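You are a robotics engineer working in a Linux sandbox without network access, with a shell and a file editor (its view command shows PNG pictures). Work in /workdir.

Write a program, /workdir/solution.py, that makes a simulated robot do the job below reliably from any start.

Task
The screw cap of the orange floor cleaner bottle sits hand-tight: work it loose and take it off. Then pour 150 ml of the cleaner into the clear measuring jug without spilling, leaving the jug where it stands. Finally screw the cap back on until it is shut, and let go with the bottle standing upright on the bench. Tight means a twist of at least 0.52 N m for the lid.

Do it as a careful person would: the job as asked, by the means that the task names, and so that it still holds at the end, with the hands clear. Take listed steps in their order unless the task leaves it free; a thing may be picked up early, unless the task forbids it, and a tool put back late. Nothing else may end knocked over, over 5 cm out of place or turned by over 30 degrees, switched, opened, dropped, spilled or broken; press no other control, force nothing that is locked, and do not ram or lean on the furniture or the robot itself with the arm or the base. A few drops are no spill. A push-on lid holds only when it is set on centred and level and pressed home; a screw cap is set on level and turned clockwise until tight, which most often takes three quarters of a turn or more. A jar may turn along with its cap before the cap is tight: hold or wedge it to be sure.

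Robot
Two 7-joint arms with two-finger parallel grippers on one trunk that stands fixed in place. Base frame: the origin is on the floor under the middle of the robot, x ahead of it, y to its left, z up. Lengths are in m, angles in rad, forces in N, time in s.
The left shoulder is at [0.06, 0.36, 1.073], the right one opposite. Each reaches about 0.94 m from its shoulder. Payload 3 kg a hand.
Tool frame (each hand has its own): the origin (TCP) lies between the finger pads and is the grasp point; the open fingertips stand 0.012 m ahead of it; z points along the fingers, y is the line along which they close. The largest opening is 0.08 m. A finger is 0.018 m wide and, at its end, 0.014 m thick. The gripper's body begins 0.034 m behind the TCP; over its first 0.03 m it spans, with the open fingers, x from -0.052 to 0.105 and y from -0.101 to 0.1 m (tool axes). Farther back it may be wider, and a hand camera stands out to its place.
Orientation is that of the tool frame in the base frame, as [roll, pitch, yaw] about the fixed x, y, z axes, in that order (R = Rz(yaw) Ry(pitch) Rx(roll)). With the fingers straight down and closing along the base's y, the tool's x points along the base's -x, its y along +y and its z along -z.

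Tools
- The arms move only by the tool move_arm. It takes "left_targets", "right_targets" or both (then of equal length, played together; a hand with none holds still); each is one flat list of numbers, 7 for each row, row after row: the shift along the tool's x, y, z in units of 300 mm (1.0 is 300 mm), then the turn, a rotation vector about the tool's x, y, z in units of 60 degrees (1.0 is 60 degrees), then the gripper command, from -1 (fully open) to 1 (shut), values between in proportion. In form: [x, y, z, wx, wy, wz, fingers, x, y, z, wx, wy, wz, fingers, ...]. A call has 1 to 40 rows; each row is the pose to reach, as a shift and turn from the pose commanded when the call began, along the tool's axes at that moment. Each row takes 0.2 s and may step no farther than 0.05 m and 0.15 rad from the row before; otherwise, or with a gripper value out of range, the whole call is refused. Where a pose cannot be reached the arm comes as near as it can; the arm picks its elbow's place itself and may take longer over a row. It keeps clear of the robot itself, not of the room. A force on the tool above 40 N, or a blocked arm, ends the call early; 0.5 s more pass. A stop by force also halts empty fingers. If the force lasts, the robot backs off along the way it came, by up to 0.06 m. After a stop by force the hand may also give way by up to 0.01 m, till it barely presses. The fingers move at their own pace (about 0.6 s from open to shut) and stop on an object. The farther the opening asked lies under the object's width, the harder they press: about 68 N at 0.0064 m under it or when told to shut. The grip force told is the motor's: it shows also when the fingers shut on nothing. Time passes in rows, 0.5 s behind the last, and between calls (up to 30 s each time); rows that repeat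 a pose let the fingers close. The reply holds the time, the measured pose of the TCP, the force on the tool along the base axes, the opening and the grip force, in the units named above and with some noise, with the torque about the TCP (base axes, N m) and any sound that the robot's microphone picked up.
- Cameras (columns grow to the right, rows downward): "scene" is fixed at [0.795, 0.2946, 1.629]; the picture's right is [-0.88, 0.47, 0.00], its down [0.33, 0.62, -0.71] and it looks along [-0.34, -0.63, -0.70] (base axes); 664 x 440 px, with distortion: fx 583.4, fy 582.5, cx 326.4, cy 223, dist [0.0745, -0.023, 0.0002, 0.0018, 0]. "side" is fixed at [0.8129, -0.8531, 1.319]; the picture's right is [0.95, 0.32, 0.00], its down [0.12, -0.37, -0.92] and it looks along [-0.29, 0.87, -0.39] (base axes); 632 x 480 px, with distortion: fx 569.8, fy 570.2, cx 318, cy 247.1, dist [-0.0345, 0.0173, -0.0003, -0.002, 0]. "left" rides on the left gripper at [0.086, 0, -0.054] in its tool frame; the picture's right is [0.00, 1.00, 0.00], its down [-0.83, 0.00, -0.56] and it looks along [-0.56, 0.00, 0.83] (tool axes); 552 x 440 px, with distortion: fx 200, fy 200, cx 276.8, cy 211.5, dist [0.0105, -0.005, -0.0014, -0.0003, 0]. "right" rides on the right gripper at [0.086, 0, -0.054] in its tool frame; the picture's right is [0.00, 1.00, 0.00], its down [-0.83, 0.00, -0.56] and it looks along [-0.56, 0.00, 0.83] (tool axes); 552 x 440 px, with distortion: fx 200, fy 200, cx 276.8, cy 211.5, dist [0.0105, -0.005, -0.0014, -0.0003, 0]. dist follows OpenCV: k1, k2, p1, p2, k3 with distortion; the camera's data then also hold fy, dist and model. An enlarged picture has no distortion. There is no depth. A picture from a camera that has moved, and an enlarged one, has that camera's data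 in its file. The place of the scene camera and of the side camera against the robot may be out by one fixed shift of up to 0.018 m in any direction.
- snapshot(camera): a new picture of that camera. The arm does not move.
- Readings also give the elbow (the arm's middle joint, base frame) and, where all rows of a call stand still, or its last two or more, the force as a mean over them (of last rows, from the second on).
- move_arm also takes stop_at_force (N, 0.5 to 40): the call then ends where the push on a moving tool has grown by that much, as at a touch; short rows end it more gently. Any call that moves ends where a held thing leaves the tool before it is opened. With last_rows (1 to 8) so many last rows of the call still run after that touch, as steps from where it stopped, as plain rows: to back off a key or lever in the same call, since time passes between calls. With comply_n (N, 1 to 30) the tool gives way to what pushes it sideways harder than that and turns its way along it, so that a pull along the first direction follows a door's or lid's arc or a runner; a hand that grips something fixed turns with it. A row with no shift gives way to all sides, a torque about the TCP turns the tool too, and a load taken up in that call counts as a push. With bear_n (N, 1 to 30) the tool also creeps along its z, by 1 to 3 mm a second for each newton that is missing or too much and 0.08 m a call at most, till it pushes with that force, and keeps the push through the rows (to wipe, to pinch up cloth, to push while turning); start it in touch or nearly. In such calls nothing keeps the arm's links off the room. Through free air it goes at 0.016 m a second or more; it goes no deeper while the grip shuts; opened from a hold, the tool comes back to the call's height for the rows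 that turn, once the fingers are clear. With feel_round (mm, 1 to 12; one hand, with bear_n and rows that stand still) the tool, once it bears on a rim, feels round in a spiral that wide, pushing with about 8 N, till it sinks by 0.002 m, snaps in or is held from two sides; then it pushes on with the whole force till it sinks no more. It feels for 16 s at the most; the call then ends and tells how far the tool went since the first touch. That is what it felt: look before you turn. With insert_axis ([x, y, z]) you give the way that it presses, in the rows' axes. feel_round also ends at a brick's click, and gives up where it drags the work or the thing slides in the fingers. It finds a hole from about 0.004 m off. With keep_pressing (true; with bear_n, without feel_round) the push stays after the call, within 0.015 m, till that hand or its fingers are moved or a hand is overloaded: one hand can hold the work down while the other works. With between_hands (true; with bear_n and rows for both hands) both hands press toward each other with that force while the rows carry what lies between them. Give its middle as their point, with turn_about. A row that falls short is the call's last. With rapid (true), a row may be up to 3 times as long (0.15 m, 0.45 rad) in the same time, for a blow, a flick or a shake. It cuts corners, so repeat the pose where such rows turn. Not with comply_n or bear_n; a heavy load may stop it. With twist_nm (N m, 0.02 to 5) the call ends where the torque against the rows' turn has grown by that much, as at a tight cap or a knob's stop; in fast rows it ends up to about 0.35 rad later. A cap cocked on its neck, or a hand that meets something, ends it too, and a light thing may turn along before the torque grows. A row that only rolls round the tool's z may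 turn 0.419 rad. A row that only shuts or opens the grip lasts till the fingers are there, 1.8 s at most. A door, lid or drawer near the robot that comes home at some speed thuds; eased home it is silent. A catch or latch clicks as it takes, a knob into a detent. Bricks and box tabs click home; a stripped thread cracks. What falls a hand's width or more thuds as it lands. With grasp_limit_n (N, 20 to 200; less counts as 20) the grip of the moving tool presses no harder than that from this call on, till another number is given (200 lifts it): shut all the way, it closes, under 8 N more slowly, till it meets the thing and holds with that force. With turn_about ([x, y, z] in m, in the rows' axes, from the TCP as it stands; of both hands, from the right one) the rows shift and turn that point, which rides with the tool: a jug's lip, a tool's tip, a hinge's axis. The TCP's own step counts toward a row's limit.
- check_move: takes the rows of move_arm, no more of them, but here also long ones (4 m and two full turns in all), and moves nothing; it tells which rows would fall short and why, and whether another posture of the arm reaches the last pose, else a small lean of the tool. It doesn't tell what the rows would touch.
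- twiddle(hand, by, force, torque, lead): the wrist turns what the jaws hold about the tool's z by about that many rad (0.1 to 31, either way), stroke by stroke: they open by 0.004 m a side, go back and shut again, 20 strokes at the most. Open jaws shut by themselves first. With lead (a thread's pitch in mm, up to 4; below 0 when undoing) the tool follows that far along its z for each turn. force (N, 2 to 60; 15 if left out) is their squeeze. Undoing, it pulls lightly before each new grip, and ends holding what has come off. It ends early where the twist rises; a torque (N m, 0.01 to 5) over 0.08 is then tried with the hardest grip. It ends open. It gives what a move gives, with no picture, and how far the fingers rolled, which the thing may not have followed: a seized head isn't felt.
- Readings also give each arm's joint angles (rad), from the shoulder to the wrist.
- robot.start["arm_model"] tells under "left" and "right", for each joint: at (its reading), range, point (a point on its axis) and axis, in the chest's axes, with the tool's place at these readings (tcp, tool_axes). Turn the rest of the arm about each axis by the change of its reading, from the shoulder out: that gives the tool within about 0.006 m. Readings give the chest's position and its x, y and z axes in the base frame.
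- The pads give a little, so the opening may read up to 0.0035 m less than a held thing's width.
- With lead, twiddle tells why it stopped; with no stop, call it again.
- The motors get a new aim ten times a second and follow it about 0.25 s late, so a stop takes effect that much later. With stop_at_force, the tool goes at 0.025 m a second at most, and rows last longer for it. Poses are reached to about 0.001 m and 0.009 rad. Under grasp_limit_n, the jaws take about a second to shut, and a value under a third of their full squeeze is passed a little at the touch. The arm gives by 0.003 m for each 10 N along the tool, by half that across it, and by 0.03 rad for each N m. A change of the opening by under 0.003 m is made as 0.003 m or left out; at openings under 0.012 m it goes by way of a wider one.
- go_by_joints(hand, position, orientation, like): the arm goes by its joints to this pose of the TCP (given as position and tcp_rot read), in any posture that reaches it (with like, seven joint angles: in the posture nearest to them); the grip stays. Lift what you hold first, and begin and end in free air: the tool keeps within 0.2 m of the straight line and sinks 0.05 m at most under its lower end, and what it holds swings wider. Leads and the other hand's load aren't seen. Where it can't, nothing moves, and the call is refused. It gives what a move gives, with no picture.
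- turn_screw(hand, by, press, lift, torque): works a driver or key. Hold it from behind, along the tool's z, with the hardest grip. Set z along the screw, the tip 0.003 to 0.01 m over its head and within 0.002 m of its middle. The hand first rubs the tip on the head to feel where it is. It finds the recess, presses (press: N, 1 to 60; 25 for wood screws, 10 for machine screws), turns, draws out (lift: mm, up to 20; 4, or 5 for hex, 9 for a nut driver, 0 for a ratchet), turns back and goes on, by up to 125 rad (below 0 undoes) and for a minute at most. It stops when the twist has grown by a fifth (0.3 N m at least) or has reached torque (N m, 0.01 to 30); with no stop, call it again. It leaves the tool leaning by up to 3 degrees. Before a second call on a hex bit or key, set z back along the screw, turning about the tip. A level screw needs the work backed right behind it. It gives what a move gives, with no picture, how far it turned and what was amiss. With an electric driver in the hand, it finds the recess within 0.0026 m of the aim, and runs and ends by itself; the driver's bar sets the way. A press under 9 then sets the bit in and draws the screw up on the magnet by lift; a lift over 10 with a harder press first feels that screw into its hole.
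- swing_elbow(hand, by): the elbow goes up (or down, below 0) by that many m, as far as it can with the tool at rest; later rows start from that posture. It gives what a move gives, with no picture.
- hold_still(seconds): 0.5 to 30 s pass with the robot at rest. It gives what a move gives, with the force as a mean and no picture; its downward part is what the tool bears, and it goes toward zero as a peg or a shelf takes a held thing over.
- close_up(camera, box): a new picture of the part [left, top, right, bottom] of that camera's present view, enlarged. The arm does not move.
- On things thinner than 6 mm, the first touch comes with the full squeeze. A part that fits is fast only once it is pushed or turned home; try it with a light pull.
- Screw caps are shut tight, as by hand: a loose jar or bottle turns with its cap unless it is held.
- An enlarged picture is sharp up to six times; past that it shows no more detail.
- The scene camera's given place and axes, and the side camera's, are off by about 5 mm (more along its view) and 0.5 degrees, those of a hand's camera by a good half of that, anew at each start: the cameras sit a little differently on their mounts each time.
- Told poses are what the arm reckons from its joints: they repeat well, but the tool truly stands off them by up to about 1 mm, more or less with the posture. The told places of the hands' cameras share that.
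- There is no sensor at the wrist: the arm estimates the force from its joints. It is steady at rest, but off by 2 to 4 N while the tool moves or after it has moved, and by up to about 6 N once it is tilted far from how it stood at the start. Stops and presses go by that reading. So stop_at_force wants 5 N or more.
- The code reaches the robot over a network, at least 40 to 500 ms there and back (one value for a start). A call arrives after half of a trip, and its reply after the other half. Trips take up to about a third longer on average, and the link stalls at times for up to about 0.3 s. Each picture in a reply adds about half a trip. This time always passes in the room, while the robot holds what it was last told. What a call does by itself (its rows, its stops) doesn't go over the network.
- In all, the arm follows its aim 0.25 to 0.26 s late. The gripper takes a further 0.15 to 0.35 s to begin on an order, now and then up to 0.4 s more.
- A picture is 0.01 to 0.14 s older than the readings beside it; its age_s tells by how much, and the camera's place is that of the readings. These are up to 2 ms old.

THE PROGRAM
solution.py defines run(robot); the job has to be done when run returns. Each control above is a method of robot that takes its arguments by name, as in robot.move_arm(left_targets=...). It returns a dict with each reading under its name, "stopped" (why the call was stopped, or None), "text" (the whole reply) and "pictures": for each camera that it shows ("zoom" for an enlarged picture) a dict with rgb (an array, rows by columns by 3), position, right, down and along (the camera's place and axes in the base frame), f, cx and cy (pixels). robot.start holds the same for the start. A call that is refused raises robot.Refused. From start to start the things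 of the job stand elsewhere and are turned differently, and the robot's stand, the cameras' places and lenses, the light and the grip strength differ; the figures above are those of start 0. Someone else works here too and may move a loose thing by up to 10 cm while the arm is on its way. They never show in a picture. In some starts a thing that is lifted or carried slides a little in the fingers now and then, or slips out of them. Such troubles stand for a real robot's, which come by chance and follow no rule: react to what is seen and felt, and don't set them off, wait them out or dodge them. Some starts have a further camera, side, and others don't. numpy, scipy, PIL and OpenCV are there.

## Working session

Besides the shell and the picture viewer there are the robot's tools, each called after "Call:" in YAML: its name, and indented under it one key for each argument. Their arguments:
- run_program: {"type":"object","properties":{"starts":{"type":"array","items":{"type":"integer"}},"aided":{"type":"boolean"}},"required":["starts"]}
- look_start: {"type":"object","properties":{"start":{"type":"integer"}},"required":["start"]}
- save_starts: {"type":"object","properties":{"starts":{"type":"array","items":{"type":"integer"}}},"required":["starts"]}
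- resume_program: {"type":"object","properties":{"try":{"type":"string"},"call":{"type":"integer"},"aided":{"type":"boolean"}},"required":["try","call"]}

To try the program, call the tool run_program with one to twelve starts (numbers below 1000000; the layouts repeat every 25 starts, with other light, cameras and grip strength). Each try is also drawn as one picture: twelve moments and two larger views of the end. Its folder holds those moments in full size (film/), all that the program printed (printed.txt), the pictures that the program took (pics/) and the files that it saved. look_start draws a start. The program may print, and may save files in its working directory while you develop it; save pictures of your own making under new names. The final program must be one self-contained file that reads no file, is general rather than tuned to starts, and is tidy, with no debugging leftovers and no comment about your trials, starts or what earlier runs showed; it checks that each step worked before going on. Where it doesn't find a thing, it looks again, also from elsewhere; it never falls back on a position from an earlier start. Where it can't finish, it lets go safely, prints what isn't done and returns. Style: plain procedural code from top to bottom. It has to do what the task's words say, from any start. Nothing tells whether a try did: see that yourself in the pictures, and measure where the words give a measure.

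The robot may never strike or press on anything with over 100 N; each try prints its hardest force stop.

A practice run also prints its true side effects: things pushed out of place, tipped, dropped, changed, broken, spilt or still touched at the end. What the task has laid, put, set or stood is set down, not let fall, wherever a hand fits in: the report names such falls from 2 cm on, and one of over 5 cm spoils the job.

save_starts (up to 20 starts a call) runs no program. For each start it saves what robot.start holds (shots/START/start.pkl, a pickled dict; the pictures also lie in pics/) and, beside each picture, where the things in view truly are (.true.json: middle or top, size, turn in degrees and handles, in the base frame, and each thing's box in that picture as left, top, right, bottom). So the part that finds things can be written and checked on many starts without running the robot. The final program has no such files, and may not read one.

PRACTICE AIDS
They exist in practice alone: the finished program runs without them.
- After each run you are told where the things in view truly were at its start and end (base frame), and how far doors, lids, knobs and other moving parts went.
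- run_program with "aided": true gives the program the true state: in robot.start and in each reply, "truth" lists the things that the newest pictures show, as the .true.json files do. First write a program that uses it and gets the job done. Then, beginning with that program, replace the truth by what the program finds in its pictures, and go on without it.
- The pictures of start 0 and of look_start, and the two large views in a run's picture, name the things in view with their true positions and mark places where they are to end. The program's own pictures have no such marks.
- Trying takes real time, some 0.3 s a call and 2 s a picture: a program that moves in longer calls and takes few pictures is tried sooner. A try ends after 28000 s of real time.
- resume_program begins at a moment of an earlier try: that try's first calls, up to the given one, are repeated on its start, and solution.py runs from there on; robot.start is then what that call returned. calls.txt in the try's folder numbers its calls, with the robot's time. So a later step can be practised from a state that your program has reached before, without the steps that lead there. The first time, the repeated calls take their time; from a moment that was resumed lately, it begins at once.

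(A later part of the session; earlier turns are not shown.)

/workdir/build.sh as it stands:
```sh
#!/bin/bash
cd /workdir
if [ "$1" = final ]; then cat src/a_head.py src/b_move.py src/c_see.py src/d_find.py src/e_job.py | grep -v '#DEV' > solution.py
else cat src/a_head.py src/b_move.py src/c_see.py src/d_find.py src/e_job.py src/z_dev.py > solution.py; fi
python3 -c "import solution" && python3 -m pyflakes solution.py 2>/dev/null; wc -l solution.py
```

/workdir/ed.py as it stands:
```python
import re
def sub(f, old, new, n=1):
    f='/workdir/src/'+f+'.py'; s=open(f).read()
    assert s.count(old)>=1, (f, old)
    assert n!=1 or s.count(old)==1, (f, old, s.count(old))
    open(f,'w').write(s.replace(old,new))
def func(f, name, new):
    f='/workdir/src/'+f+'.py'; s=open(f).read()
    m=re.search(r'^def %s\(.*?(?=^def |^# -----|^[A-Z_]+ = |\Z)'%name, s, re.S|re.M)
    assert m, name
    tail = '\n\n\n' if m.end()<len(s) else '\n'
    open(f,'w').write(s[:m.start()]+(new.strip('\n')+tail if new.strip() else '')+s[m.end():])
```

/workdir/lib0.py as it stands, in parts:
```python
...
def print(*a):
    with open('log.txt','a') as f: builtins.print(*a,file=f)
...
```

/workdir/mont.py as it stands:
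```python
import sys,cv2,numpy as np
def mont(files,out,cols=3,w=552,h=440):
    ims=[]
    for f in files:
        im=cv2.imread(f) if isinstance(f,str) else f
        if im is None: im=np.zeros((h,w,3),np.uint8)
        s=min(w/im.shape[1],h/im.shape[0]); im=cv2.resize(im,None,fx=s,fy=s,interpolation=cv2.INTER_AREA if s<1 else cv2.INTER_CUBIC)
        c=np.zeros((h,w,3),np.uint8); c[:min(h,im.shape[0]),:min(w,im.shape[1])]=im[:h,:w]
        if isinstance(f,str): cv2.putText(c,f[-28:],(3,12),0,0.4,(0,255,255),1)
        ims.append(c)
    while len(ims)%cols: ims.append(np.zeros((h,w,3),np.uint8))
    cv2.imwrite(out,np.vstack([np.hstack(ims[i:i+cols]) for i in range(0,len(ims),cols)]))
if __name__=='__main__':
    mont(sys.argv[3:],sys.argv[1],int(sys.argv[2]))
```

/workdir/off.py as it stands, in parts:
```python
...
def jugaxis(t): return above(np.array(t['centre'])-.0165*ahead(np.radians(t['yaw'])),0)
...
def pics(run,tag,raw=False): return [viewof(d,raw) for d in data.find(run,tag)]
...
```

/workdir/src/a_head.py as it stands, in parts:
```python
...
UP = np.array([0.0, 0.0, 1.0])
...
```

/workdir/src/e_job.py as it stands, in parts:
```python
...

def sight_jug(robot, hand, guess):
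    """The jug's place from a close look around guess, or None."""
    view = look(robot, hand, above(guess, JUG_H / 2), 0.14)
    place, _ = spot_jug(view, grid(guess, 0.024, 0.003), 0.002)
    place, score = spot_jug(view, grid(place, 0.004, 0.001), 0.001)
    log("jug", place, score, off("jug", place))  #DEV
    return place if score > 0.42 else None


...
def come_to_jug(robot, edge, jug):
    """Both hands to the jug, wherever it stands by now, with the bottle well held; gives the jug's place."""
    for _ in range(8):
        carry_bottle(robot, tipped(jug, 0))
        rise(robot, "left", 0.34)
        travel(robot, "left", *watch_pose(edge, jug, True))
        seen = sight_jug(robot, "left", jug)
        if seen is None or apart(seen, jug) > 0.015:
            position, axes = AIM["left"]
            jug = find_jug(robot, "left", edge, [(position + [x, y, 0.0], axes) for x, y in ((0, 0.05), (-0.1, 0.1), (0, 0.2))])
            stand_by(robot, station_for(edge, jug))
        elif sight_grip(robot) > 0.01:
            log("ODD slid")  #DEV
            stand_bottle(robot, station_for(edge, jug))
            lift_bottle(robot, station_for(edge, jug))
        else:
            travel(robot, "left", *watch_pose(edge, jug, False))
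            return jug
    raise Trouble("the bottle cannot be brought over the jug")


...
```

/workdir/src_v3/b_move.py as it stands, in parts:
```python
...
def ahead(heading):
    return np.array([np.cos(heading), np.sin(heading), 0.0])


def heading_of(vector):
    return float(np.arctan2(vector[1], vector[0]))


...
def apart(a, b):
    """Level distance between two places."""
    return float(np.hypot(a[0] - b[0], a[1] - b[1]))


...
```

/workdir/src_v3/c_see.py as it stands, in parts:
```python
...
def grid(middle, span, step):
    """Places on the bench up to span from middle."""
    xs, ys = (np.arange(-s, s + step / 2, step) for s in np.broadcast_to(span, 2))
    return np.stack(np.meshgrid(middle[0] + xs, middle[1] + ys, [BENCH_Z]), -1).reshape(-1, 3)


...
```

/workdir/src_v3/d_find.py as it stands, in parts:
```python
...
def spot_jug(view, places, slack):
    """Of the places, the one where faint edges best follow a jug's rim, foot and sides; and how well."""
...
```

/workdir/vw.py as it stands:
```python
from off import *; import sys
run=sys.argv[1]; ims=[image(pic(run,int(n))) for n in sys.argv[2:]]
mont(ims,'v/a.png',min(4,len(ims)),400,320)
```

View /workdir/v/a.png

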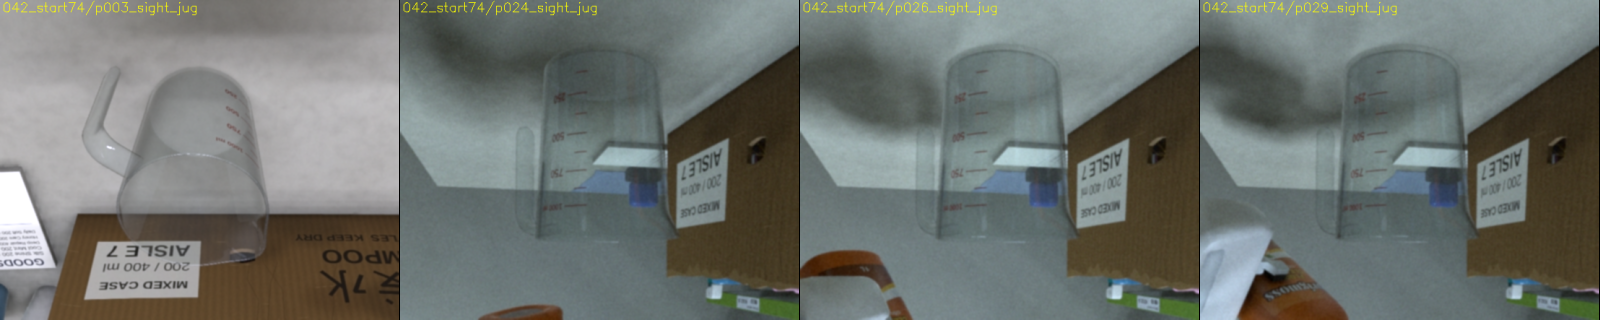

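```bash
cd /workdir; cat > /tmp/j2.py <<'EOF'
import sys; sys.path.insert(0,'/workdir')
from off import *
import glob
for r in sorted(glob.glob('runs/039_*')+glob.glob('runs/04[02]_*'))[::2]:
    vs=pics(r[5:],'sight_jug')
    for v in (vs[1],vs[2],vs[-1]):
        jug=jugaxis(v['d']['truth']['measuring jug']); out=[]
        a=ahead(heading_of(jug-v['position'])); b=np.cross(UP,a)
        for o in (0*a,.05*b,-.05*b,.08*b,-.08*b,.05*a,-.05*a,.09*a,-.09*a):
            g=jug+o; p,_=spot_jug(v,grid(g,.024,.003),.002); p,s=spot_jug(v,grid(p,.004,.001),.001)
            out.append('%.2f/%2.0f'%(s,1000*apart(p,g)))
        print(r[5:].ljust(12),'%.2f'%(v['position'][2]-.76),' '.join(out))
EOF
python /tmp/j2.py
```

```text
039_start15  0.35 0.78/ 3 0.14/27 0.08/33 0.14/16 0.11/28 0.33/28 0.13/28 0.21/13 0.11/28
039_start15  0.16 0.70/14 0.22/26 0.25/35 0.22/21 0.25/25 0.56/28 0.17/32 0.55/19 0.17/22
039_start15  0.16 0.72/15 0.31/27 0.29/32 0.25/22 0.17/23 0.55/28 0.25/30 0.55/19 0.16/20
039_start17  0.34 0.70/ 1 0.11/ 7 0.06/16 0.11/23 0.12/33 0.23/26 0.22/28 0.25/28 0.14/33
039_start17  0.15 0.63/ 7 0.19/27 0.29/39 0.19/27 0.21/23 0.49/28 0.26/29 0.42/12 0.18/25
039_start17  0.15 0.62/ 9 0.19/22 0.19/37 0.19/29 0.09/23 0.43/28 0.20/29 0.42/24 0.18/25
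039_start2   0.35 0.52/ 4 0.05/32 0.11/13 0.09/32 0.12/39 0.19/24 0.15/25 0.16/20 0.15/26
039_start2   0.16 0.46/12 0.13/ 9 0.17/15 0.12/29 0.16/34 0.32/22 0.16/28 0.27/22 0.17/20
039_start2   0.16 0.48/11 0.16/25 0.21/16 0.12/29 0.18/38 0.37/28 0.16/20 0.32/21 0.20/20
039_start3   0.35 0.59/ 2 0.14/ 6 0.09/13 0.12/21 0.10/34 0.21/29 0.14/38 0.18/26 0.14/21
039_start3   0.16 0.45/11 0.13/ 3 0.16/12 0.18/24 0.19/25 0.34/27 0.18/29 0.26/28 0.14/19
039_start3   0.16 0.49/ 8 0.13/19 0.18/25 0.16/25 0.17/33 0.34/29 0.16/34 0.24/20 0.17/20
040_start31  0.35 0.69/ 5 0.10/18 0.07/25 0.17/19 0.25/28 0.31/29 0.16/27 0.25/26 0.10/29
040_start31  0.16 0.70/16 0.19/22 0.22/20 0.18/38 0.32/19 0.59/29 0.19/30 0.45/30 0.19/16
040_start31  0.16 0.70/16 0.26/24 0.23/32 0.18/27 0.14/28 0.62/29 0.19/32 0.51/31 0.22/18
040_start34  0.35 0.72/ 4 0.13/18 0.07/31 0.22/25 0.12/21 0.29/28 0.17/29 0.17/31 0.10/18
040_start34  0.16 0.60/ 5 0.17/14 0.19/27 0.17/16 0.19/25 0.47/28 0.17/28 0.34/29 0.17/17
040_start34  0.16 0.66/12 0.16/14 0.13/16 0.15/25 0.15/36 0.49/28 0.18/29 0.38/25 0.14/19
040_start37  0.35 0.60/ 5 0.18/20 0.07/27 0.09/22 0.13/27 0.25/29 0.17/16 0.19/19 0.19/21
040_start37  0.16 0.49/11 0.18/ 8 0.11/15 0.13/37 0.20/22 0.38/29 0.16/31 0.30/20 0.20/18
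040_start37  0.16 0.51/12 0.20/21 0.13/ 6 0.12/36 0.14/33 0.38/28 0.17/20 0.32/20 0.21/17
040_start43  0.35 0.72/ 4 0.15/21 0.12/18 0.15/10 0.14/29 0.29/28 0.14/23 0.23/18 0.17/20
040_start43  0.16 0.68/17 0.17/23 0.25/27 0.17/ 7 0.24/35 0.62/28 0.15/30 0.52/19 0.16/19
040_start43  0.16 0.71/18 0.20/26 0.27/34 0.17/28 0.13/36 0.68/28 0.17/22 0.56/26 0.15/21
040_start55  0.35 0.53/ 4 0.12/23 0.06/14 0.10/38 0.12/25 0.20/13 0.19/13 0.14/25 0.13/23
040_start55  0.15 0.59/14 0.21/11 0.24/18 0.14/18 0.23/30 0.43/28 0.21/12 0.37/28 0.22/17
040_start55  0.15 0.63/12 0.23/24 0.18/23 0.11/ 8 0.19/35 0.43/28 0.23/28 0.41/29 0.22/16
042_start34  0.35 0.71/ 4 0.14/17 0.05/32 0.19/24 0.14/20 0.29/28 0.15/29 0.17/31 0.09/18
042_start34  0.16 0.60/ 5 0.18/15 0.20/27 0.18/15 0.20/22 0.48/29 0.17/27 0.33/30 0.16/16
042_start34  0.16 0.68/13 0.17/15 0.14/ 8 0.16/26 0.16/32 0.52/28 0.16/29 0.40/23 0.13/20
042_start50  0.35 0.64/ 1 0.12/24 0.07/21 0.10/22 0.09/34 0.24/28 0.19/28 0.20/25 0.13/19
042_start50  0.16 0.60/12 0.25/27 0.18/26 0.14/34 0.22/26 0.47/28 0.20/26 0.38/29 0.16/17
042_start50  0.16 0.59/ 9 0.26/28 0.16/16 0.15/29 0.15/38 0.42/26 0.18/25 0.36/27 0.16/16
042_start56  0.35 0.58/ 2 0.13/16 0.07/23 0.13/15 0.19/25 0.23/14 0.13/28 0.31/22 0.08/31
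042_start56  0.16 0.63/11 0.17/28 0.15/12 0.14/29 0.26/22 0.40/29 0.24/30 0.33/27 0.19/18
042_start56  0.16 0.68/11 0.20/20 0.22/12 0.16/29 0.20/34 0.46/29 0.20/29 0.41/22 0.22/16
042_start61  0.35 0.64/ 4 0.10/21 0.11/26 0.10/11 0.12/19 0.24/29 0.14/20 0.27/16 0.12/21
042_start61  0.16 0.61/ 3 0.19/28 0.20/24 0.16/20 0.18/20 0.39/28 0.24/30 0.33/16 0.14/18
042_start61  0.16 0.70/11 0.21/27 0.20/24 0.16/ 7 0.15/30 0.44/28 0.23/29 0.39/17 0.13/18
042_start70  0.35 0.63/ 4 0.17/35 0.18/34 0.07/28 0.09/23 0.23/10 0.19/23 0.19/26 0.13/23
042_start70  0.15 0.55/ 9 0.19/26 0.23/32 0.15/27 0.21/28 0.46/28 0.21/29 0.43/23 0.21/20
042_start70  0.15 0.58/14 0.24/27 0.28/33 0.15/34 0.12/25 0.49/28 0.22/12 0.44/32 0.21/20
```

```bash
cd /workdir; cat > /tmp/e.py <<'EOF'
from ed import *
sub('e_job', 'def sight_jug(robot, hand, guess):', 'def sight_jug(robot, hand, guess, least=0.4):')
sub('e_job', 'return place if score > 0.42 else None', 'return place if score > least else None')
sub('e_job', '''        seen = sight_jug(robot, "left", jug)
        if seen is None or apart(seen, jug) > 0.025''', '''        seen = sight_jug(robot, "left", jug, least=0.32)  # from the side its rim hardly shows
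        if seen is None or apart(seen, jug) > 0.025''')
EOF
python /tmp/e.py; ./build.sh
```

```text
1269 solution.py
```

Call:
run_program:
  starts: [76,77,78,83,85,87,89,91,92,94,96,97]
  aided: true

```text
start 76: the program ran to its end; ended at 571 s after 301 calls; force stops 0; side effects: none; picture: runs/043_start76/film.png
truly, at the start (base frame, m): floor cleaner bottle middle [0.789, 0.212, 0.884], turned 7.0 degrees; measuring jug middle [0.659, -0.28, 0.832], turned -105.0 degrees; lid middle [0.789, 0.212, 0.999], turned 7.0 degrees
truly, at the end (base frame, m): floor cleaner bottle middle [0.639, 0.1, 0.884], turned 0.0 degrees; measuring jug middle [0.659, -0.28, 0.832], turned -105.0 degrees; lid middle [0.639, 0.1, 1.0], turned -85.0 degrees; returned shampoo flip lid middle [0.865, 0.385, 0.945], turned to -0.0 degrees (shut 0.0, open 150.0); hand scanner middle [0.94, 0.14, 0.844], turned 90.0 degrees; scanner trigger middle [0.942, 0.14, 0.866], slid to -0.0 (shut 0.0, open 0.005)
truly, parts that move: returned shampoo flip lid turns from 0 (shut) to 150 (open) degrees: -0 at the start, -0 to -0 on the way, -0 at the end; blue shampoo flip lid turns from 0 (shut) to 150 (open) degrees: -0 at the start, -0 to -0 on the way, -0 at the end; scanner trigger slides from 0 (shut) to 5 (open) mm: -0 at the start, -0 to -0 on the way, -0 at the end; print key slides from 0 (shut) to 2 (open) mm: -0 at the start, -0 to -0 on the way, -0 at the end; printer lid turns from 0 (shut) to 105 (open) degrees: -0 at the start, -0 to -0 on the way, -0 at the end; pink shampoo flip lid turns from 0 (shut) to 150 (open) degrees: -0 at the start, -0 to -0 on the way, -0 at the end; pink shampoo flip lid turns from 0 (shut) to 150 (open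) degrees: 0 at the start, 0 to 0 on the way, 0 at the end; pink shampoo flip lid turns from 0 (shut) to 150 (open) degrees: -0 at the start, -0 to -0 on the way, -0 at the end
The jug holds 148 ml.
Done.

start 77: the program ran to its end; ended at 569 s after 318 calls; force stops 0; side effects: none; picture: runs/043_start77/film.png
truly, at the start (base frame, m): floor cleaner bottle middle [0.891, -0.023, 0.884], turned 134.0 degrees; measuring jug middle [0.745, -0.229, 0.832], turned 166.0 degrees
truly, at the end (base frame, m): floor cleaner bottle middle [0.728, 0.101, 0.884], turned -179.0 degrees; measuring jug middle [0.745, -0.229, 0.832], turned 166.0 degrees; lid middle [0.728, 0.101, 1.0], turned 91.0 degrees; returned shampoo flip lid middle [0.965, 0.385, 0.945], turned to -0.0 degrees (shut 0.0, open 150.0); hand scanner middle [1.04, 0.14, 0.844], turned 90.0 degrees
truly, parts that move: returned shampoo flip lid turns from 0 (shut) to 150 (open) degrees: -0 at the start, -0 to -0 on the way, -0 at the end; pink shampoo flip lid turns from 0 (shut) to 150 (open) degrees: -0 at the start, -0 to -0 on the way, -0 at the end; check scale tare button slides from 0 (shut) to 2 (open) mm: -0 at the start, -0 to -0 on the way, -0 at the end; blue shampoo flip lid turns from 0 (shut) to 150 (open) degrees: -0 at the start, -0 to -0 on the way, -0 at the end; pink shampoo flip lid turns from 0 (shut) to 150 (open) degrees: -0 at the start, -0 to -0 on the way, -0 at the end; printer lid turns from 0 (shut) to 105 (open) degrees: -0 at the start, -0 to -0 on the way, -0 at the end; print key slides from 0 (shut) to 2 (open) mm: -0 at the start, -0 to -0 on the way, -0 at the end
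The jug holds 148 ml.
Done.

start 78: the program ran to its end; ended at 466 s after 295 calls; force stops 0; side effects: none; picture: runs/043_start78/film.png
truly, at the start (base frame, m): floor cleaner bottle middle [0.74, 0.146, 0.884], turned -13.0 degrees; measuring jug middle [0.78, -0.276, 0.832], turned 177.0 degrees; lid middle [0.74, 0.146, 0.999], turned -13.0 degrees
truly, at the end (base frame, m): floor cleaner bottle middle [0.691, 0.1, 0.884], turned 1.0 degrees; measuring jug middle [0.78, -0.276, 0.832], turned 177.0 degrees; lid middle [0.691, 0.1, 0.999], turned -157.0 degrees; hand scanner middle [0.99, 0.19, 0.844], turned 90.0 degrees; scanner trigger middle [0.992, 0.19, 0.866], slid to -0.0 (shut 0.0, open 0.005)
truly, parts that move: scanner trigger slides from 0 (shut) to 5 (open) mm: -0 at the start, -0 to -0 on the way, -0 at the end; returned shampoo flip lid turns from 0 (shut) to 150 (open) degrees: -0 at the start, -0 to -0 on the way, -0 at the end; print key slides from 0 (shut) to 2 (open) mm: -0 at the start, -0 to -0 on the way, -0 at the end; check scale tare button slides from 0 (shut) to 2 (open) mm: -0 at the start, -0 to -0 on the way, -0 at the end; printer lid turns from 0 (shut) to 105 (open) degrees: -0 at the start, -0 to -0 on the way, -0 at the end; blue shampoo flip lid turns from 0 (shut) to 150 (open) degrees: -0 at the start, -0 to -0 on the way, -0 at the end; pink shampoo flip lid turns from 0 (shut) to 150 (open) degrees: -0 at the start, -0 to -0 on the way, -0 at the end; pink shampoo flip lid turns from 0 (shut) to 150 (open) degrees: -0 at the start, -0 to -0 on the way, -0 at the end
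The jug holds 147 ml.
Done.

start 83: the program ran to its end; ended at 470 s after 287 calls; force stops 0; side effects: none; picture: runs/043_start83/film.png
truly, at the start (base frame, m): floor cleaner bottle middle [0.655, 0.32, 0.884], turned -121.0 degrees; measuring jug middle [0.634, -0.225, 0.832], turned -172.0 degrees; lid middle [0.655, 0.32, 0.999], turned -121.0 degrees
truly, at the end (base frame, m): floor cleaner bottle middle [0.646, 0.1, 0.884], turned 180.0 degrees; measuring jug middle [0.634, -0.225, 0.832], turned -172.0 degrees; lid middle [0.646, 0.1, 1.0], turned 91.0 degrees; hand scanner middle [0.94, 0.19, 0.844], turned 90.0 degrees; scanner trigger middle [0.942, 0.19, 0.866], slid to -0.0 (shut 0.0, open 0.005)
truly, parts that move: blue shampoo flip lid turns from 0 (shut) to 150 (open) degrees: -0 at the start, -0 to -0 on the way, -0 at the end; returned shampoo flip lid turns from 0 (shut) to 150 (open) degrees: -0 at the start, -0 to -0 on the way, -0 at the end; scanner trigger slides from 0 (shut) to 5 (open) mm: -0 at the start, -0 to -0 on the way, -0 at the end; print key slides from 0 (shut) to 2 (open) mm: -0 at the start, -0 to -0 on the way, -0 at the end; printer power key slides from 0 (shut) to 2 (open) mm: -0 at the start, -0 to -0 on the way, -0 at the end; printer lid turns from 0 (shut) to 105 (open) degrees: -0 at the start, -0 to -0 on the way, -0 at the end
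The jug holds 150 ml.
Done.

start 85: the program ran to its end; ended at 475 s after 314 calls; force stops 0; side effects: none; picture: runs/043_start85/film.png
truly, at the start (base frame, m): floor cleaner bottle middle [0.697, 0.105, 0.884], turned -105.0 degrees; measuring jug middle [0.763, -0.276, 0.832], turned 123.0 degrees; lid middle [0.697, 0.105, 0.999], turned -105.0 degrees; returned shampoo flip lid middle [0.915, 0.385, 0.945], turned to -0.0 degrees (shut 0.0, open 150.0)
truly, at the end (base frame, m): floor cleaner bottle middle [0.697, 0.103, 0.884], turned -178.0 degrees; measuring jug middle [0.763, -0.276, 0.832], turned 123.0 degrees; lid middle [0.697, 0.103, 1.0], turned 92.0 degrees; hand scanner middle [0.99, 0.14, 0.844], turned 90.0 degrees; returned shampoo flip lid middle [0.915, 0.385, 0.945], turned to -0.0 degrees (shut 0.0, open 150.0)
truly, parts that move: returned shampoo flip lid turns from 0 (shut) to 150 (open) degrees: -0 at the start, -0 to -0 on the way, -0 at the end; print key slides from 0 (shut) to 2 (open) mm: -0 at the start, -0 to -0 on the way, -0 at the end; printer lid turns from 0 (shut) to 105 (open) degrees: -0 at the start, -0 to -0 on the way, -0 at the end; blue shampoo flip lid turns from 0 (shut) to 150 (open) degrees: -0 at the start, -0 to -0 on the way, -0 at the end; pink shampoo flip lid turns from 0 (shut) to 150 (open) degrees: -0 at the start, -0 to -0 on the way, -0 at the end; scanner trigger slides from 0 (shut) to 5 (open) mm: -0 at the start, -0 to -0 on the way, -0 at the end
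The jug holds 150 ml.
Done.

start 87: the program ran to its end; ended at 595 s after 326 calls; force stops 0; side effects: none; picture: runs/043_start87/film.png
truly, at the start (base frame, m): floor cleaner bottle middle [0.734, 0.395, 0.884], turned -160.0 degrees; measuring jug middle [0.799, -0.185, 0.832], turned 47.0 degrees; lid middle [0.734, 0.395, 0.999], turned -160.0 degrees
truly, at the end (base frame, m): floor cleaner bottle middle [0.692, 0.101, 0.884], turned -180.0 degrees; measuring jug middle [0.799, -0.185, 0.832], turned 47.0 degrees; lid middle [0.692, 0.101, 1.0], turned 95.0 degrees; returned shampoo flip lid middle [0.915, 0.385, 0.945], turned to -0.0 degrees (shut 0.0, open 150.0); hand scanner middle [0.99, 0.14, 0.844], turned 90.0 degrees; scanner trigger middle [0.992, 0.14, 0.866], slid to -0.0 (shut 0.0, open 0.005)
truly, parts that move: returned shampoo flip lid turns from 0 (shut) to 150 (open) degrees: -0 at the start, -0 to -0 on the way, -0 at the end; print key slides from 0 (shut) to 2 (open) mm: -0 at the start, -0 to -0 on the way, -0 at the end; printer power key slides from 0 (shut) to 2 (open) mm: -0 at the start, -0 to -0 on the way, -0 at the end; scanner trigger slides from 0 (shut) to 5 (open) mm: -0 at the start, -0 to -0 on the way, -0 at the end; printer lid turns from 0 (shut) to 105 (open) degrees: -0 at the start, -0 to -0 on the way, -0 at the end; blue shampoo flip lid turns from 0 (shut) to 150 (open) degrees: -0 at the start, -0 to -0 on the way, -0 at the end; pink shampoo flip lid turns from 0 (shut) to 150 (open) degrees: -0 at the start, -0 to -0 on the way, -0 at the end
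The jug holds 149 ml.
Done.

start 89: the program ran to its end; ended at 491 s after 315 calls; force stops 0; side effects: none; picture: runs/043_start89/film.png
truly, at the start (base frame, m): floor cleaner bottle middle [0.641, 0.075, 0.884], turned -103.0 degrees; measuring jug middle [0.763, -0.332, 0.832], turned -69.0 degrees; lid middle [0.641, 0.075, 0.999], turned -103.0 degrees; returned shampoo flip lid middle [0.915, 0.385, 0.945], turned to -0.0 degrees (shut 0.0, open 150.0)
truly, at the end (base frame, m): floor cleaner bottle middle [0.692, 0.099, 0.884], turned -180.0 degrees; measuring jug middle [0.763, -0.332, 0.832], turned -69.0 degrees; lid middle [0.692, 0.099, 1.0], turned 91.0 degrees; returned shampoo flip lid middle [0.915, 0.385, 0.945], turned to -0.0 degrees (shut 0.0, open 150.0); hand scanner middle [0.99, 0.14, 0.844], turned 90.0 degrees
truly, parts that move: returned shampoo flip lid turns from 0 (shut) to 150 (open) degrees: -0 at the start, -0 to -0 on the way, -0 at the end; printer lid turns from 0 (shut) to 105 (open) degrees: -0 at the start, -0 to -0 on the way, -0 at the end; blue shampoo flip lid turns from 0 (shut) to 150 (open) degrees: -0 at the start, -0 to -0 on the way, -0 at the end; pink shampoo flip lid turns from 0 (shut) to 150 (open) degrees: -0 at the start, -0 to -0 on the way, -0 at the end; print key slides from 0 (shut) to 2 (open) mm: -0 at the start, -0 to -0 on the way, -0 at the end
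The jug holds 150 ml.
Done.

start 91: the program ran to its end; ended at 531 s after 363 calls; force stops 0; side effects: none; picture: runs/043_start91/film.png
truly, at the start (base frame, m): floor cleaner bottle middle [0.775, 0.03, 0.884], turned 159.0 degrees; measuring jug middle [0.836, -0.171, 0.832], turned 87.0 degrees; lid middle [0.775, 0.03, 0.999], turned 159.0 degrees
truly, at the end (base frame, m): floor cleaner bottle middle [0.688, 0.111, 0.884], turned -179.0 degrees; measuring jug middle [0.836, -0.171, 0.832], turned 87.0 degrees; lid middle [0.688, 0.111, 0.999], turned 88.0 degrees; hand scanner middle [0.99, 0.19, 0.844], turned 90.0 degrees; scanner trigger middle [0.992, 0.19, 0.866], slid to -0.0 (shut 0.0, open 0.005)
truly, parts that move: scanner trigger slides from 0 (shut) to 5 (open) mm: -0 at the start, -0 to -0 on the way, -0 at the end; returned shampoo flip lid turns from 0 (shut) to 150 (open) degrees: -0 at the start, -0 to -0 on the way, -0 at the end; blue shampoo flip lid turns from 0 (shut) to 150 (open) degrees: -0 at the start, -0 to -0 on the way, -0 at the end; blue shampoo flip lid turns from 0 (shut) to 150 (open) degrees: -0 at the start, -0 to -0 on the way, -0 at the end; pink shampoo flip lid turns from 0 (shut) to 150 (open) degrees: 0 at the start, 0 to 0 on the way, 0 at the end; pink shampoo flip lid turns from 0 (shut) to 150 (open) degrees: -0 at the start, -0 to -0 on the way, -0 at the end; check scale tare button slides from 0 (shut) to 2 (open) mm: -0 at the start, -0 to -0 on the way, -0 at the end; blue shampoo flip lid turns from 0 (shut) to 150 (open) degrees: 0 at the start, 0 to 0 on the way, 0 at the end
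The jug holds 152 ml.
Done.

start 92: the program ran to its end; ended at 442 s after 304 calls; force stops 0; side effects: none; picture: runs/043_start92/film.png
truly, at the start (base frame, m): floor cleaner bottle middle [0.788, 0.337, 0.884], turned -18.0 degrees; measuring jug middle [0.739, 0.068, 0.832], turned 115.0 degrees; lid middle [0.788, 0.337, 0.999], turned -18.0 degrees
truly, at the end (base frame, m): floor cleaner bottle middle [0.691, 0.229, 0.884], turned 1.0 degrees; measuring jug middle [0.739, 0.068, 0.832], turned 115.0 degrees; lid middle [0.691, 0.229, 1.0], turned -89.0 degrees; returned shampoo flip lid middle [0.915, 0.435, 0.945], turned to -0.0 degrees (shut 0.0, open 150.0); returned shampoo bottle middle [0.915, 0.435, 0.85], turned -90.0 degrees; hand scanner middle [0.99, 0.19, 0.844], turned 90.0 degrees
truly, parts that move: returned shampoo flip lid turns from 0 (shut) to 150 (open) degrees: -0 at the start, -0 to -0 on the way, -0 at the end; print key slides from 0 (shut) to 2 (open) mm: -0 at the start, -0 to -0 on the way, -0 at the end; printer power key slides from 0 (shut) to 2 (open) mm: -0 at the start, -0 to -0 on the way, -0 at the end; printer lid turns from 0 (shut) to 105 (open) degrees: -0 at the start, -0 to -0 on the way, -0 at the end; scanner trigger slides from 0 (shut) to 5 (open) mm: -0 at the start, -0 to -0 on the way, -0 at the end; blue shampoo flip lid turns from 0 (shut) to 150 (open) degrees: -0 at the start, -0 to -0 on the way, -0 at the end
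The jug holds 148 ml.
Done.

start 94: the program ran to its end; ended at 490 s after 318 calls; force stops 0; side effects: none; picture: runs/043_start94/film.png
truly, at the start (base frame, m): floor cleaner bottle middle [0.746, -0.099, 0.884], turned -55.0 degrees; measuring jug middle [0.694, -0.323, 0.832], turned -133.0 degrees; lid middle [0.746, -0.099, 0.999], turned -55.0 degrees
truly, at the end (base frame, m): floor cleaner bottle middle [0.647, 0.1, 0.884], turned 0.0 degrees; measuring jug middle [0.694, -0.323, 0.832], turned -133.0 degrees; lid middle [0.647, 0.1, 1.0], turned -90.0 degrees; hand scanner middle [0.94, 0.14, 0.844], turned 90.0 degrees; returned shampoo flip lid middle [0.865, 0.385, 0.945], turned to -0.0 degrees (shut 0.0, open 150.0); scanner trigger middle [0.942, 0.14, 0.866], slid to -0.0 (shut 0.0, open 0.005)
truly, parts that move: returned shampoo flip lid turns from 0 (shut) to 150 (open) degrees: -0 at the start, -0 to -0 on the way, -0 at the end; blue shampoo flip lid turns from 0 (shut) to 150 (open) degrees: -0 at the start, -0 to -0 on the way, -0 at the end; scanner trigger slides from 0 (shut) to 5 (open) mm: -0 at the start, -0 to -0 on the way, -0 at the end; pink shampoo flip lid turns from 0 (shut) to 150 (open) degrees: -0 at the start, -0 to -0 on the way, -0 at the end; pink shampoo flip lid turns from 0 (shut) to 150 (open) degrees: -0 at the start, -0 to -0 on the way, -0 at the end; pink shampoo flip lid turns from 0 (shut) to 150 (open) degrees: -0 at the start, -0 to -0 on the way, -0 at the end; pink shampoo flip lid turns from 0 (shut) to 150 (open) degrees: 0 at the start, 0 to 0 on the way, 0 at the end; check scale tare button slides from 0 (shut) to 2 (open) mm: -0 at the start, -0 to -0 on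 the way, -0 at the end
The jug holds 147 ml.
Done.

start 96: the program ran to its end; ended at 530 s after 298 calls; force stops 0; side effects: none; picture: runs/043_start96/film.png
truly, at the start (base frame, m): floor cleaner bottle middle [0.774, 0.116, 0.884], turned 149.0 degrees; measuring jug middle [0.693, -0.5, 0.832], turned -87.0 degrees; lid middle [0.774, 0.116, 0.999], turned 149.0 degrees; returned shampoo flip lid middle [0.915, 0.385, 0.945], turned to -0.0 degrees (shut 0.0, open 150.0)
truly, at the end (base frame, m): floor cleaner bottle middle [0.689, 0.1, 0.884], turned 179.0 degrees; measuring jug middle [0.693, -0.5, 0.832], turned -87.0 degrees; lid middle [0.689, 0.1, 1.0], turned 81.0 degrees; returned shampoo flip lid middle [0.915, 0.385, 0.945], turned to -0.0 degrees (shut 0.0, open 150.0); hand scanner middle [0.99, 0.14, 0.844], turned 90.0 degrees
truly, parts that move: returned shampoo flip lid turns from 0 (shut) to 150 (open) degrees: -0 at the start, -0 to -0 on the way, -0 at the end; check scale tare button slides from 0 (shut) to 2 (open) mm: -0 at the start, -0 to -0 on the way, -0 at the end; print key slides from 0 (shut) to 2 (open) mm: -0 at the start, -0 to -0 on the way, -0 at the end; printer lid turns from 0 (shut) to 105 (open) degrees: -0 at the start, -0 to -0 on the way, -0 at the end; blue shampoo flip lid turns from 0 (shut) to 150 (open) degrees: -0 at the start, -0 to -0 on the way, -0 at the end; scanner trigger slides from 0 (shut) to 5 (open) mm: -0 at the start, -0 to -0 on the way, -0 at the end
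The jug holds 148 ml.
Done.

start 97: the program ran to its end; ended at 466 s after 325 calls; force stops 0; side effects: none; picture: runs/043_start97/film.png
truly, at the start (base frame, m): floor cleaner bottle middle [0.815, 0.435, 0.884], turned -61.0 degrees; measuring jug middle [0.804, -0.216, 0.832], turned 118.0 degrees
truly, at the end (base frame, m): floor cleaner bottle middle [0.69, 0.101, 0.884], turned 0.0 degrees; measuring jug middle [0.804, -0.216, 0.832], turned 118.0 degrees; lid middle [0.69, 0.101, 0.999], turned -93.0 degrees; returned shampoo flip lid middle [0.915, 0.335, 0.945], turned to -0.0 degrees (shut 0.0, open 150.0); hand scanner middle [0.99, 0.09, 0.844], turned 90.0 degrees; returned shampoo bottle middle [0.915, 0.335, 0.85], turned -90.0 degrees
truly, parts that move: returned shampoo flip lid turns from 0 (shut) to 150 (open) degrees: -0 at the start, -0 to -0 on the way, -0 at the end; print key slides from 0 (shut) to 2 (open) mm: -0 at the start, -0 to -0 on the way, -0 at the end; printer power key slides from 0 (shut) to 2 (open) mm: -0 at the start, -0 to -0 on the way, -0 at the end; printer lid turns from 0 (shut) to 105 (open) degrees: -0 at the start, -0 to -0 on the way, -0 at the end; scanner trigger slides from 0 (shut) to 5 (open) mm: -0 at the start, -0 to -0 on the way, -0 at the end; blue shampoo flip lid turns from 0 (shut) to 150 (open) degrees: -0 at the start, -0 to -0 on the way, -0 at the end; pink shampoo flip lid turns from 0 (shut) to 150 (open) degrees: -0 at the start, -0 to -0 on the way, -0 at the end
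The jug holds 150 ml.
Done.
```

```bash
cd /workdir; python sm.py runs/043_* | sed 's/neck\[[^]]*\] //g; s/inhand\[[^]]*\] //g; s/[0-9]*:jug0.4[5-9][^ ]* //g;s/[0-9]*:jug0.50[^ ]* //g' | cut -c1-330
```

```text
043_start76 edge 0.554 z0.4/0.63 roll-4.4 onset 88.0 148ml z3.4/0.66 roll4.6 z0.1/0.64
043_start77 edge 0.644 5:bottle0.70[-0.5,3.0,0.0] z0.2/0.64 roll-4.7 onset 91.0 148ml z3.7/0.67 roll4.5 z0.8/0.63
043_start78 edge 0.606 z0.2/0.63 roll-4.5 L-LOST@[0.7398,0.2944,0.8609] onset 88.0 147ml z3.6/0.69 roll4.5 z0.2/0.64
043_start83 edge 0.562 z0.3/0.62 roll-4.4 onset 88.0 150ml z3.6/0.65 roll4.7 z0.3/0.61
043_start85 edge 0.604 z0.3/0.63 roll-4.4 24:jug0.42[1.0,-8.2] onset 91.0 150ml z3.3/0.68 roll4.5 103 ODD dip 103 ODD dip 103 ODD dip z0.4/0.65
043_start87 edge 0.606 z0.4/0.64 roll-4.4 19 ODD regrip 0.03 onset 89.5 149ml 102 ONRIM z3.2/0.65 roll4.4 z0.3/0.62
043_start89 edge 0.608 z0.2/0.63 roll-4.4 onset 89.5 150ml z3.3/0.67 roll4.4 z0.5/0.63
043_start91 edge 0.604 9 ODD rub 10 ODD rub 11:bottle0.47[-8.8,-0.3,0.0] 11 ODD rub 12 ODD rub 13 ODD rub 18 ODD rub 19 ODD rub 20 ODD rub 21 ODD rub 22 ODD rub z0.3/0.64 roll-4.5 onset 88.0 152ml z3.6/0.65 roll4.4 115 ODD dip z0.2/0.63
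043_start92 edge 0.606 z0.3/0.62 roll-4.5 onset 89.5 148ml z3.1/0.65 roll4.5 z0.3/0.61
043_start94 edge 0.56 z0.4/0.63 roll-4.4 onset 89.5 147ml 101 ONRIM z3.2/0.65 roll4.7 z0.3/0.62
043_start96 edge 0.604 z0.2/0.63 roll-4.5 onset 89.5 148ml z3.7/0.67 roll4.5 z0.6/0.63
043_start97 edge 0.604 z0.3/0.62 roll-4.4 onset 91.0 150ml z3.3/0.66 roll4.4 z0.4/0.63
```

```bash
cd /workdir; grep -B4 -A5 "ODD dip" runs/043_start85/log.txt | sed 's/q=\[[^]]*\]//' | cut -c1-175; echo; grep -B3 -A3 "ODD dip" runs/043_start91/log.txt | sed 's/q=\[[^]]*\]//' | cut -c1-175; echo; sed -n '/^# 8 /,/^# 24 /p' runs/043_start91/log.txt | sed 's/q=\[[^]]*\]//' | grep -v "ODD" | cut -c1-130 | head -48;  python vw.py 043_start91 9 13 18 22
```

```text
L t=436 p=[0.6898, 0.1019, 1.0032] F=[2.4, 0.4, 1.5] Tz=-0.23 w=0.0595  the twist at the wrist rose to the torque asked for EXTRA {'fingers rolled': 4.451, 'strokes': 4}
L t=436 p=[0.6898, 0.1019, 1.0032] F=[2.5, 0.3, 1.5] Tz=-0.23 w=0.0595  
L t=438 p=[0.6905, 0.1012, 1.0031] F=[1.2, 1.6, 17.0] Tz=-0.28 w=0.0595  
L t=440 p=[0.6897, 0.1018, 1.0052] F=[0.1, 1.1, -1.7] Tz=0.01 w=0.0597  stopped in row 8 (left hand): the force on the tool changed by as much as was asked; the commanded pose
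# 103 ODD dip
L t=442 p=[0.6898, 0.1003, 1.0031] F=[-0.7, 0.6, 0.4] Tz=0.04 w=0.0597  stopped in row 6 (left hand): the force on the tool changed by as much as was asked; the commanded pose
L t=444 p=[0.6892, 0.1017, 1.008] F=[0.2, -0.1, -2.4] Tz=-0.13 w=0.0597  stopped in row 6 (left hand): the force on the tool changed by as much as was asked; the commanded pos
# 103 ODD dip
L t=446 p=[0.6897, 0.0995, 1.0037] F=[-1.0, -0.2, 2.9] Tz=-0.06 w=0.0569  stopped in row 8 (left hand): the force on the tool changed by as much as was asked; the commanded po
L t=448 p=[0.6888, 0.1, 1.0082] F=[0.0, 0.2, -1.2] Tz=-0.11 w=0.0567  stopped in row 6 (left hand): the force on the tool changed by as much as was asked; the commanded pose n
# 103 ODD dip
L t=451 p=[0.6885, 0.0992, 1.0702] F=[0.3, -0.6, -1.2] Tz=-0.06 w=0.0569  
L t=452 p=[0.689, 0.1002, 1.07] F=[-0.1, -1.3, -1.1] Tz=-0.08 w=0.0798  
L t=455 p=[0.6888, 0.1001, 1.0702] F=[-0.2, -1.1, 1.9] Tz=-0.06 w=0.0798  
R t=456 p=[0.6745, 0.1005, 0.8666] F=[0.4, -0.9, -2.4] Tz=0.40 w=0.0795  
R t=458 p=[0.6745, 0.1007, 0.8666] F=[0.7, -2.3, -1.3] Tz=0.61 w=0.0583  

L t=497 p=[0.6861, 0.1075, 1.0035] F=[-4.4, -3.1, -0.7] Tz=-0.19 w=0.0592  
L t=499 p=[0.6867, 0.1066, 1.0026] F=[-5.1, -3.0, 14.6] Tz=-0.16 w=0.0592  
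L t=501 p=[0.6858, 0.1086, 1.0048] F=[-1.5, -2.6, -2.4] Tz=-0.15 w=0.0594  stopped in row 8 (left hand): the force on the tool changed by as much as was asked; the commanded p
# 115 ODD dip
L t=503 p=[0.6888, 0.107, 1.0027] F=[-3.8, 1.0, 14.0] Tz=-0.16 w=0.0593  
L t=505 p=[0.6858, 0.1082, 1.0176] F=[-0.9, -1.1, -3.3] Tz=-0.21 w=0.0595  
L t=508 p=[0.6851, 0.1083, 1.0704] F=[0.6, -2.6, -2.8] Tz=-0.14 w=0.0595  

# 8 bottle [0.7763, 0.0302, 0.76] -0.3654 0.8003 OFF [1.3, 0.2, 0.0] yaw 0 tilt 0.0/0
L t=20 p=[0.776, 0.0298, 1.0012] F=[-1.0, -0.4, -1.3] Tz=0.03 w=0.0387  
L t=21 p=[0.7759, 0.0302, 1.014] F=[-0.4, 0.7, -7.0] Tz=-0.16 w=0.0387  
L t=24 p=[0.7766, 0.1078, 1.0182] F=[-1.1, -3.4, 2.9] Tz=0.01 w=0.0385  
L t=27 p=[0.6895, 0.1104, 1.0152] F=[2.0, 1.9, 5.2] Tz=0.01 w=0.0384  
L t=28 p=[0.6884, 0.107, 1.0152] F=[-0.1, -1.6, 5.2] Tz=-0.16 w=0.0385  
L t=30 p=[0.6887, 0.1074, 1.0155] F=[-0.6, -1.5, 0.1] Tz=-0.14 w=0.0384  stopped in row 4 (left hand): the force on the tool chang
L t=32 p=[0.6879, 0.1075, 1.0155] F=[-0.8, -1.2, -1.6] Tz=-0.11 w=0.0800  
# 9 bottle [0.7632, 0.1227, 0.76] 0.0626 0.8468 OFF [0.2, 0.7, 0.0] yaw -1 tilt 0.0/0
L t=33 p=[0.6882, 0.1073, 1.0072] F=[-1.3, -0.4, -0.2] Tz=-0.07 w=0.0800  
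L t=35 p=[0.6885, 0.1083, 1.0253] F=[-1.0, -0.4, -2.0] Tz=-0.07 w=0.0800  
# 10 bottle [0.7632, 0.1228, 0.76] 0.0398 0.8546 OFF [0.2, 0.8, 0.0] yaw -3 tilt 0.0/0
L t=38 p=[0.6888, 0.1081, 1.0072] F=[-0.1, -1.4, 0.1] Tz=0.03 w=0.0800  
L t=40 p=[0.6885, 0.1068, 1.0258] F=[-0.7, -0.3, -1.1] Tz=-0.10 w=0.0800  
# 11 bottle [0.7542, 0.1217, 0.76] 0.0947 0.4737 OFF [-8.8, -0.3, 0.0] yaw 0 tilt 0.0/0
L t=42 p=[0.6885, 0.1067, 1.0078] F=[-0.1, -1.4, -0.5] Tz=-0.01 w=0.0800  
L t=44 p=[0.6888, 0.1082, 1.0252] F=[-0.6, -1.2, -2.9] Tz=-0.03 w=0.0800  
# 12 bottle [0.7633, 0.1229, 0.76] 0.0443 0.8898 OFF [0.3, 0.9, 0.0] yaw -2 tilt 0.0/0
L t=47 p=[0.6888, 0.1079, 1.0077] F=[-0.9, -0.7, 0.1] Tz=-0.07 w=0.0800  
L t=48 p=[0.6885, 0.1073, 1.0254] F=[-1.8, -0.9, -2.6] Tz=-0.11 w=0.0800  
# 13 bottle [0.7632, 0.1229, 0.76] 0.0515 0.8712 OFF [0.2, 0.9, 0.0] yaw -2 tilt 0.0/0
L t=51 p=[0.6886, 0.1074, 1.0073] F=[-0.3, -0.2, 0.6] Tz=-0.13 w=0.0800  
L t=53 p=[0.6882, 0.1074, 1.0258] F=[-0.9, -0.5, -2.5] Tz=-0.20 w=0.0800  
L t=55 p=[0.6658, 0.1098, 1.1093] F=[0.6, -0.2, -2.5] Tz=-0.16 w=0.0800  
# 14 bottle [0.7631, 0.1233, 0.76] 0.0661 0.8619 OFF [0.1, 1.3, 0.0] yaw -1 tilt 0.0/0
L t=57 p=[0.7632, 0.1225, 1.0994] F=[-1.7, -1.2, -2.2] Tz=0.08 w=0.0800  
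L t=57 p=[0.7627, 0.1237, 1.0913] F=[-1.0, -1.4, -0.3] Tz=0.11 w=0.0800  
# 15 bottle [0.7624, 0.1236, 0.76] 0.0695 0.9224 OFF [-0.6, 1.6, 0.0] yaw -1 tilt 0.0/0
L t=58 p=[0.7625, 0.1236, 1.0459] F=[-0.8, -0.9, -0.2] Tz=-0.15 w=0.0800  
# 16 bottle [0.7626, 0.1237, 0.76] 0.0682 0.9177 OFF [-0.4, 1.7, 0.0] yaw -1 tilt 0.0/0
L t=61 p=[0.7626, 0.1236, 1.0003] F=[-0.9, -0.5, 0.1] Tz=-0.13 w=0.0800  
# 17 bottle [0.7625, 0.1237, 0.76] 0.0584 0.8688 OFF [-0.5, 1.7, 0.0] yaw -2 tilt 0.0/0
L t=65 p=[0.7624, 0.1232, 1.0005] F=[-1.1, -0.9, 0.1] Tz=-0.13 w=0.0386  
L t=66 p=[0.7634, 0.1244, 1.0155] F=[-0.6, -1.2, -1.6] Tz=-0.21 w=0.0400  
L t=67 p=[0.7626, 0.1228, 1.0155] F=[0.0, 0.6, 1.3] Tz=-0.22 w=0.0384  
L t=69 p=[0.6898, 0.1095, 1.017] F=[2.8, 2.6, 5.2] Tz=-0.01 w=0.0385  
L t=70 p=[0.6894, 0.1081, 1.0166] F=[1.7, 1.9, 12.5] Tz=-0.04 w=0.0386  
L t=72 p=[0.6886, 0.1071, 1.0166] F=[-0.1, -0.3, -3.4] Tz=-0.10 w=0.0387  stopped in row 4 (left hand): the force on the tool chan
L t=74 p=[0.6887, 0.1067, 1.0167] F=[-0.3, -1.1, -2.9] Tz=-0.12 w=0.0796  
# 18 bottle [0.7314, 0.1122, 0.76] 0.0458 0.9104 OFF [-0.6, 0.2, 0.0] yaw -2 tilt 0.0/0
L t=76 p=[0.6872, 0.1073, 1.0084] F=[-0.3, -1.1, -0.2] Tz=-0.15 w=0.0796  
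L t=78 p=[0.6885, 0.1069, 1.0264] F=[-1.2, -0.6, -2.0] Tz=-0.18 w=0.0796  
# 19 bottle [0.7314, 0.1124, 0.76] 0.0523 0.9025 OFF [-0.6, 0.4, 0.0] yaw -2 tilt 0.0/0
L t=80 p=[0.6885, 0.1071, 1.0083] F=[-0.6, -1.8, 0.6] Tz=-0.09 w=0.0796  
L t=82 p=[0.689, 0.1067, 1.0269] F=[-0.4, -1.0, -2.2] Tz=-0.18 w=0.0796  
# 20 bottle [0.7313, 0.1125, 0.76] 0.0469 0.9318 OFF [-0.7, 0.5, 0.0] yaw -2 tilt 0.0/0
L t=85 p=[0.6892, 0.1068, 1.0086] F=[-0.9, -2.0, 0.7] Tz=-0.03 w=0.0796  
L t=86 p=[0.6887, 0.1071, 1.0265] F=[-1.3, -0.6, -2.1] Tz=-0.25 w=0.0796  
```

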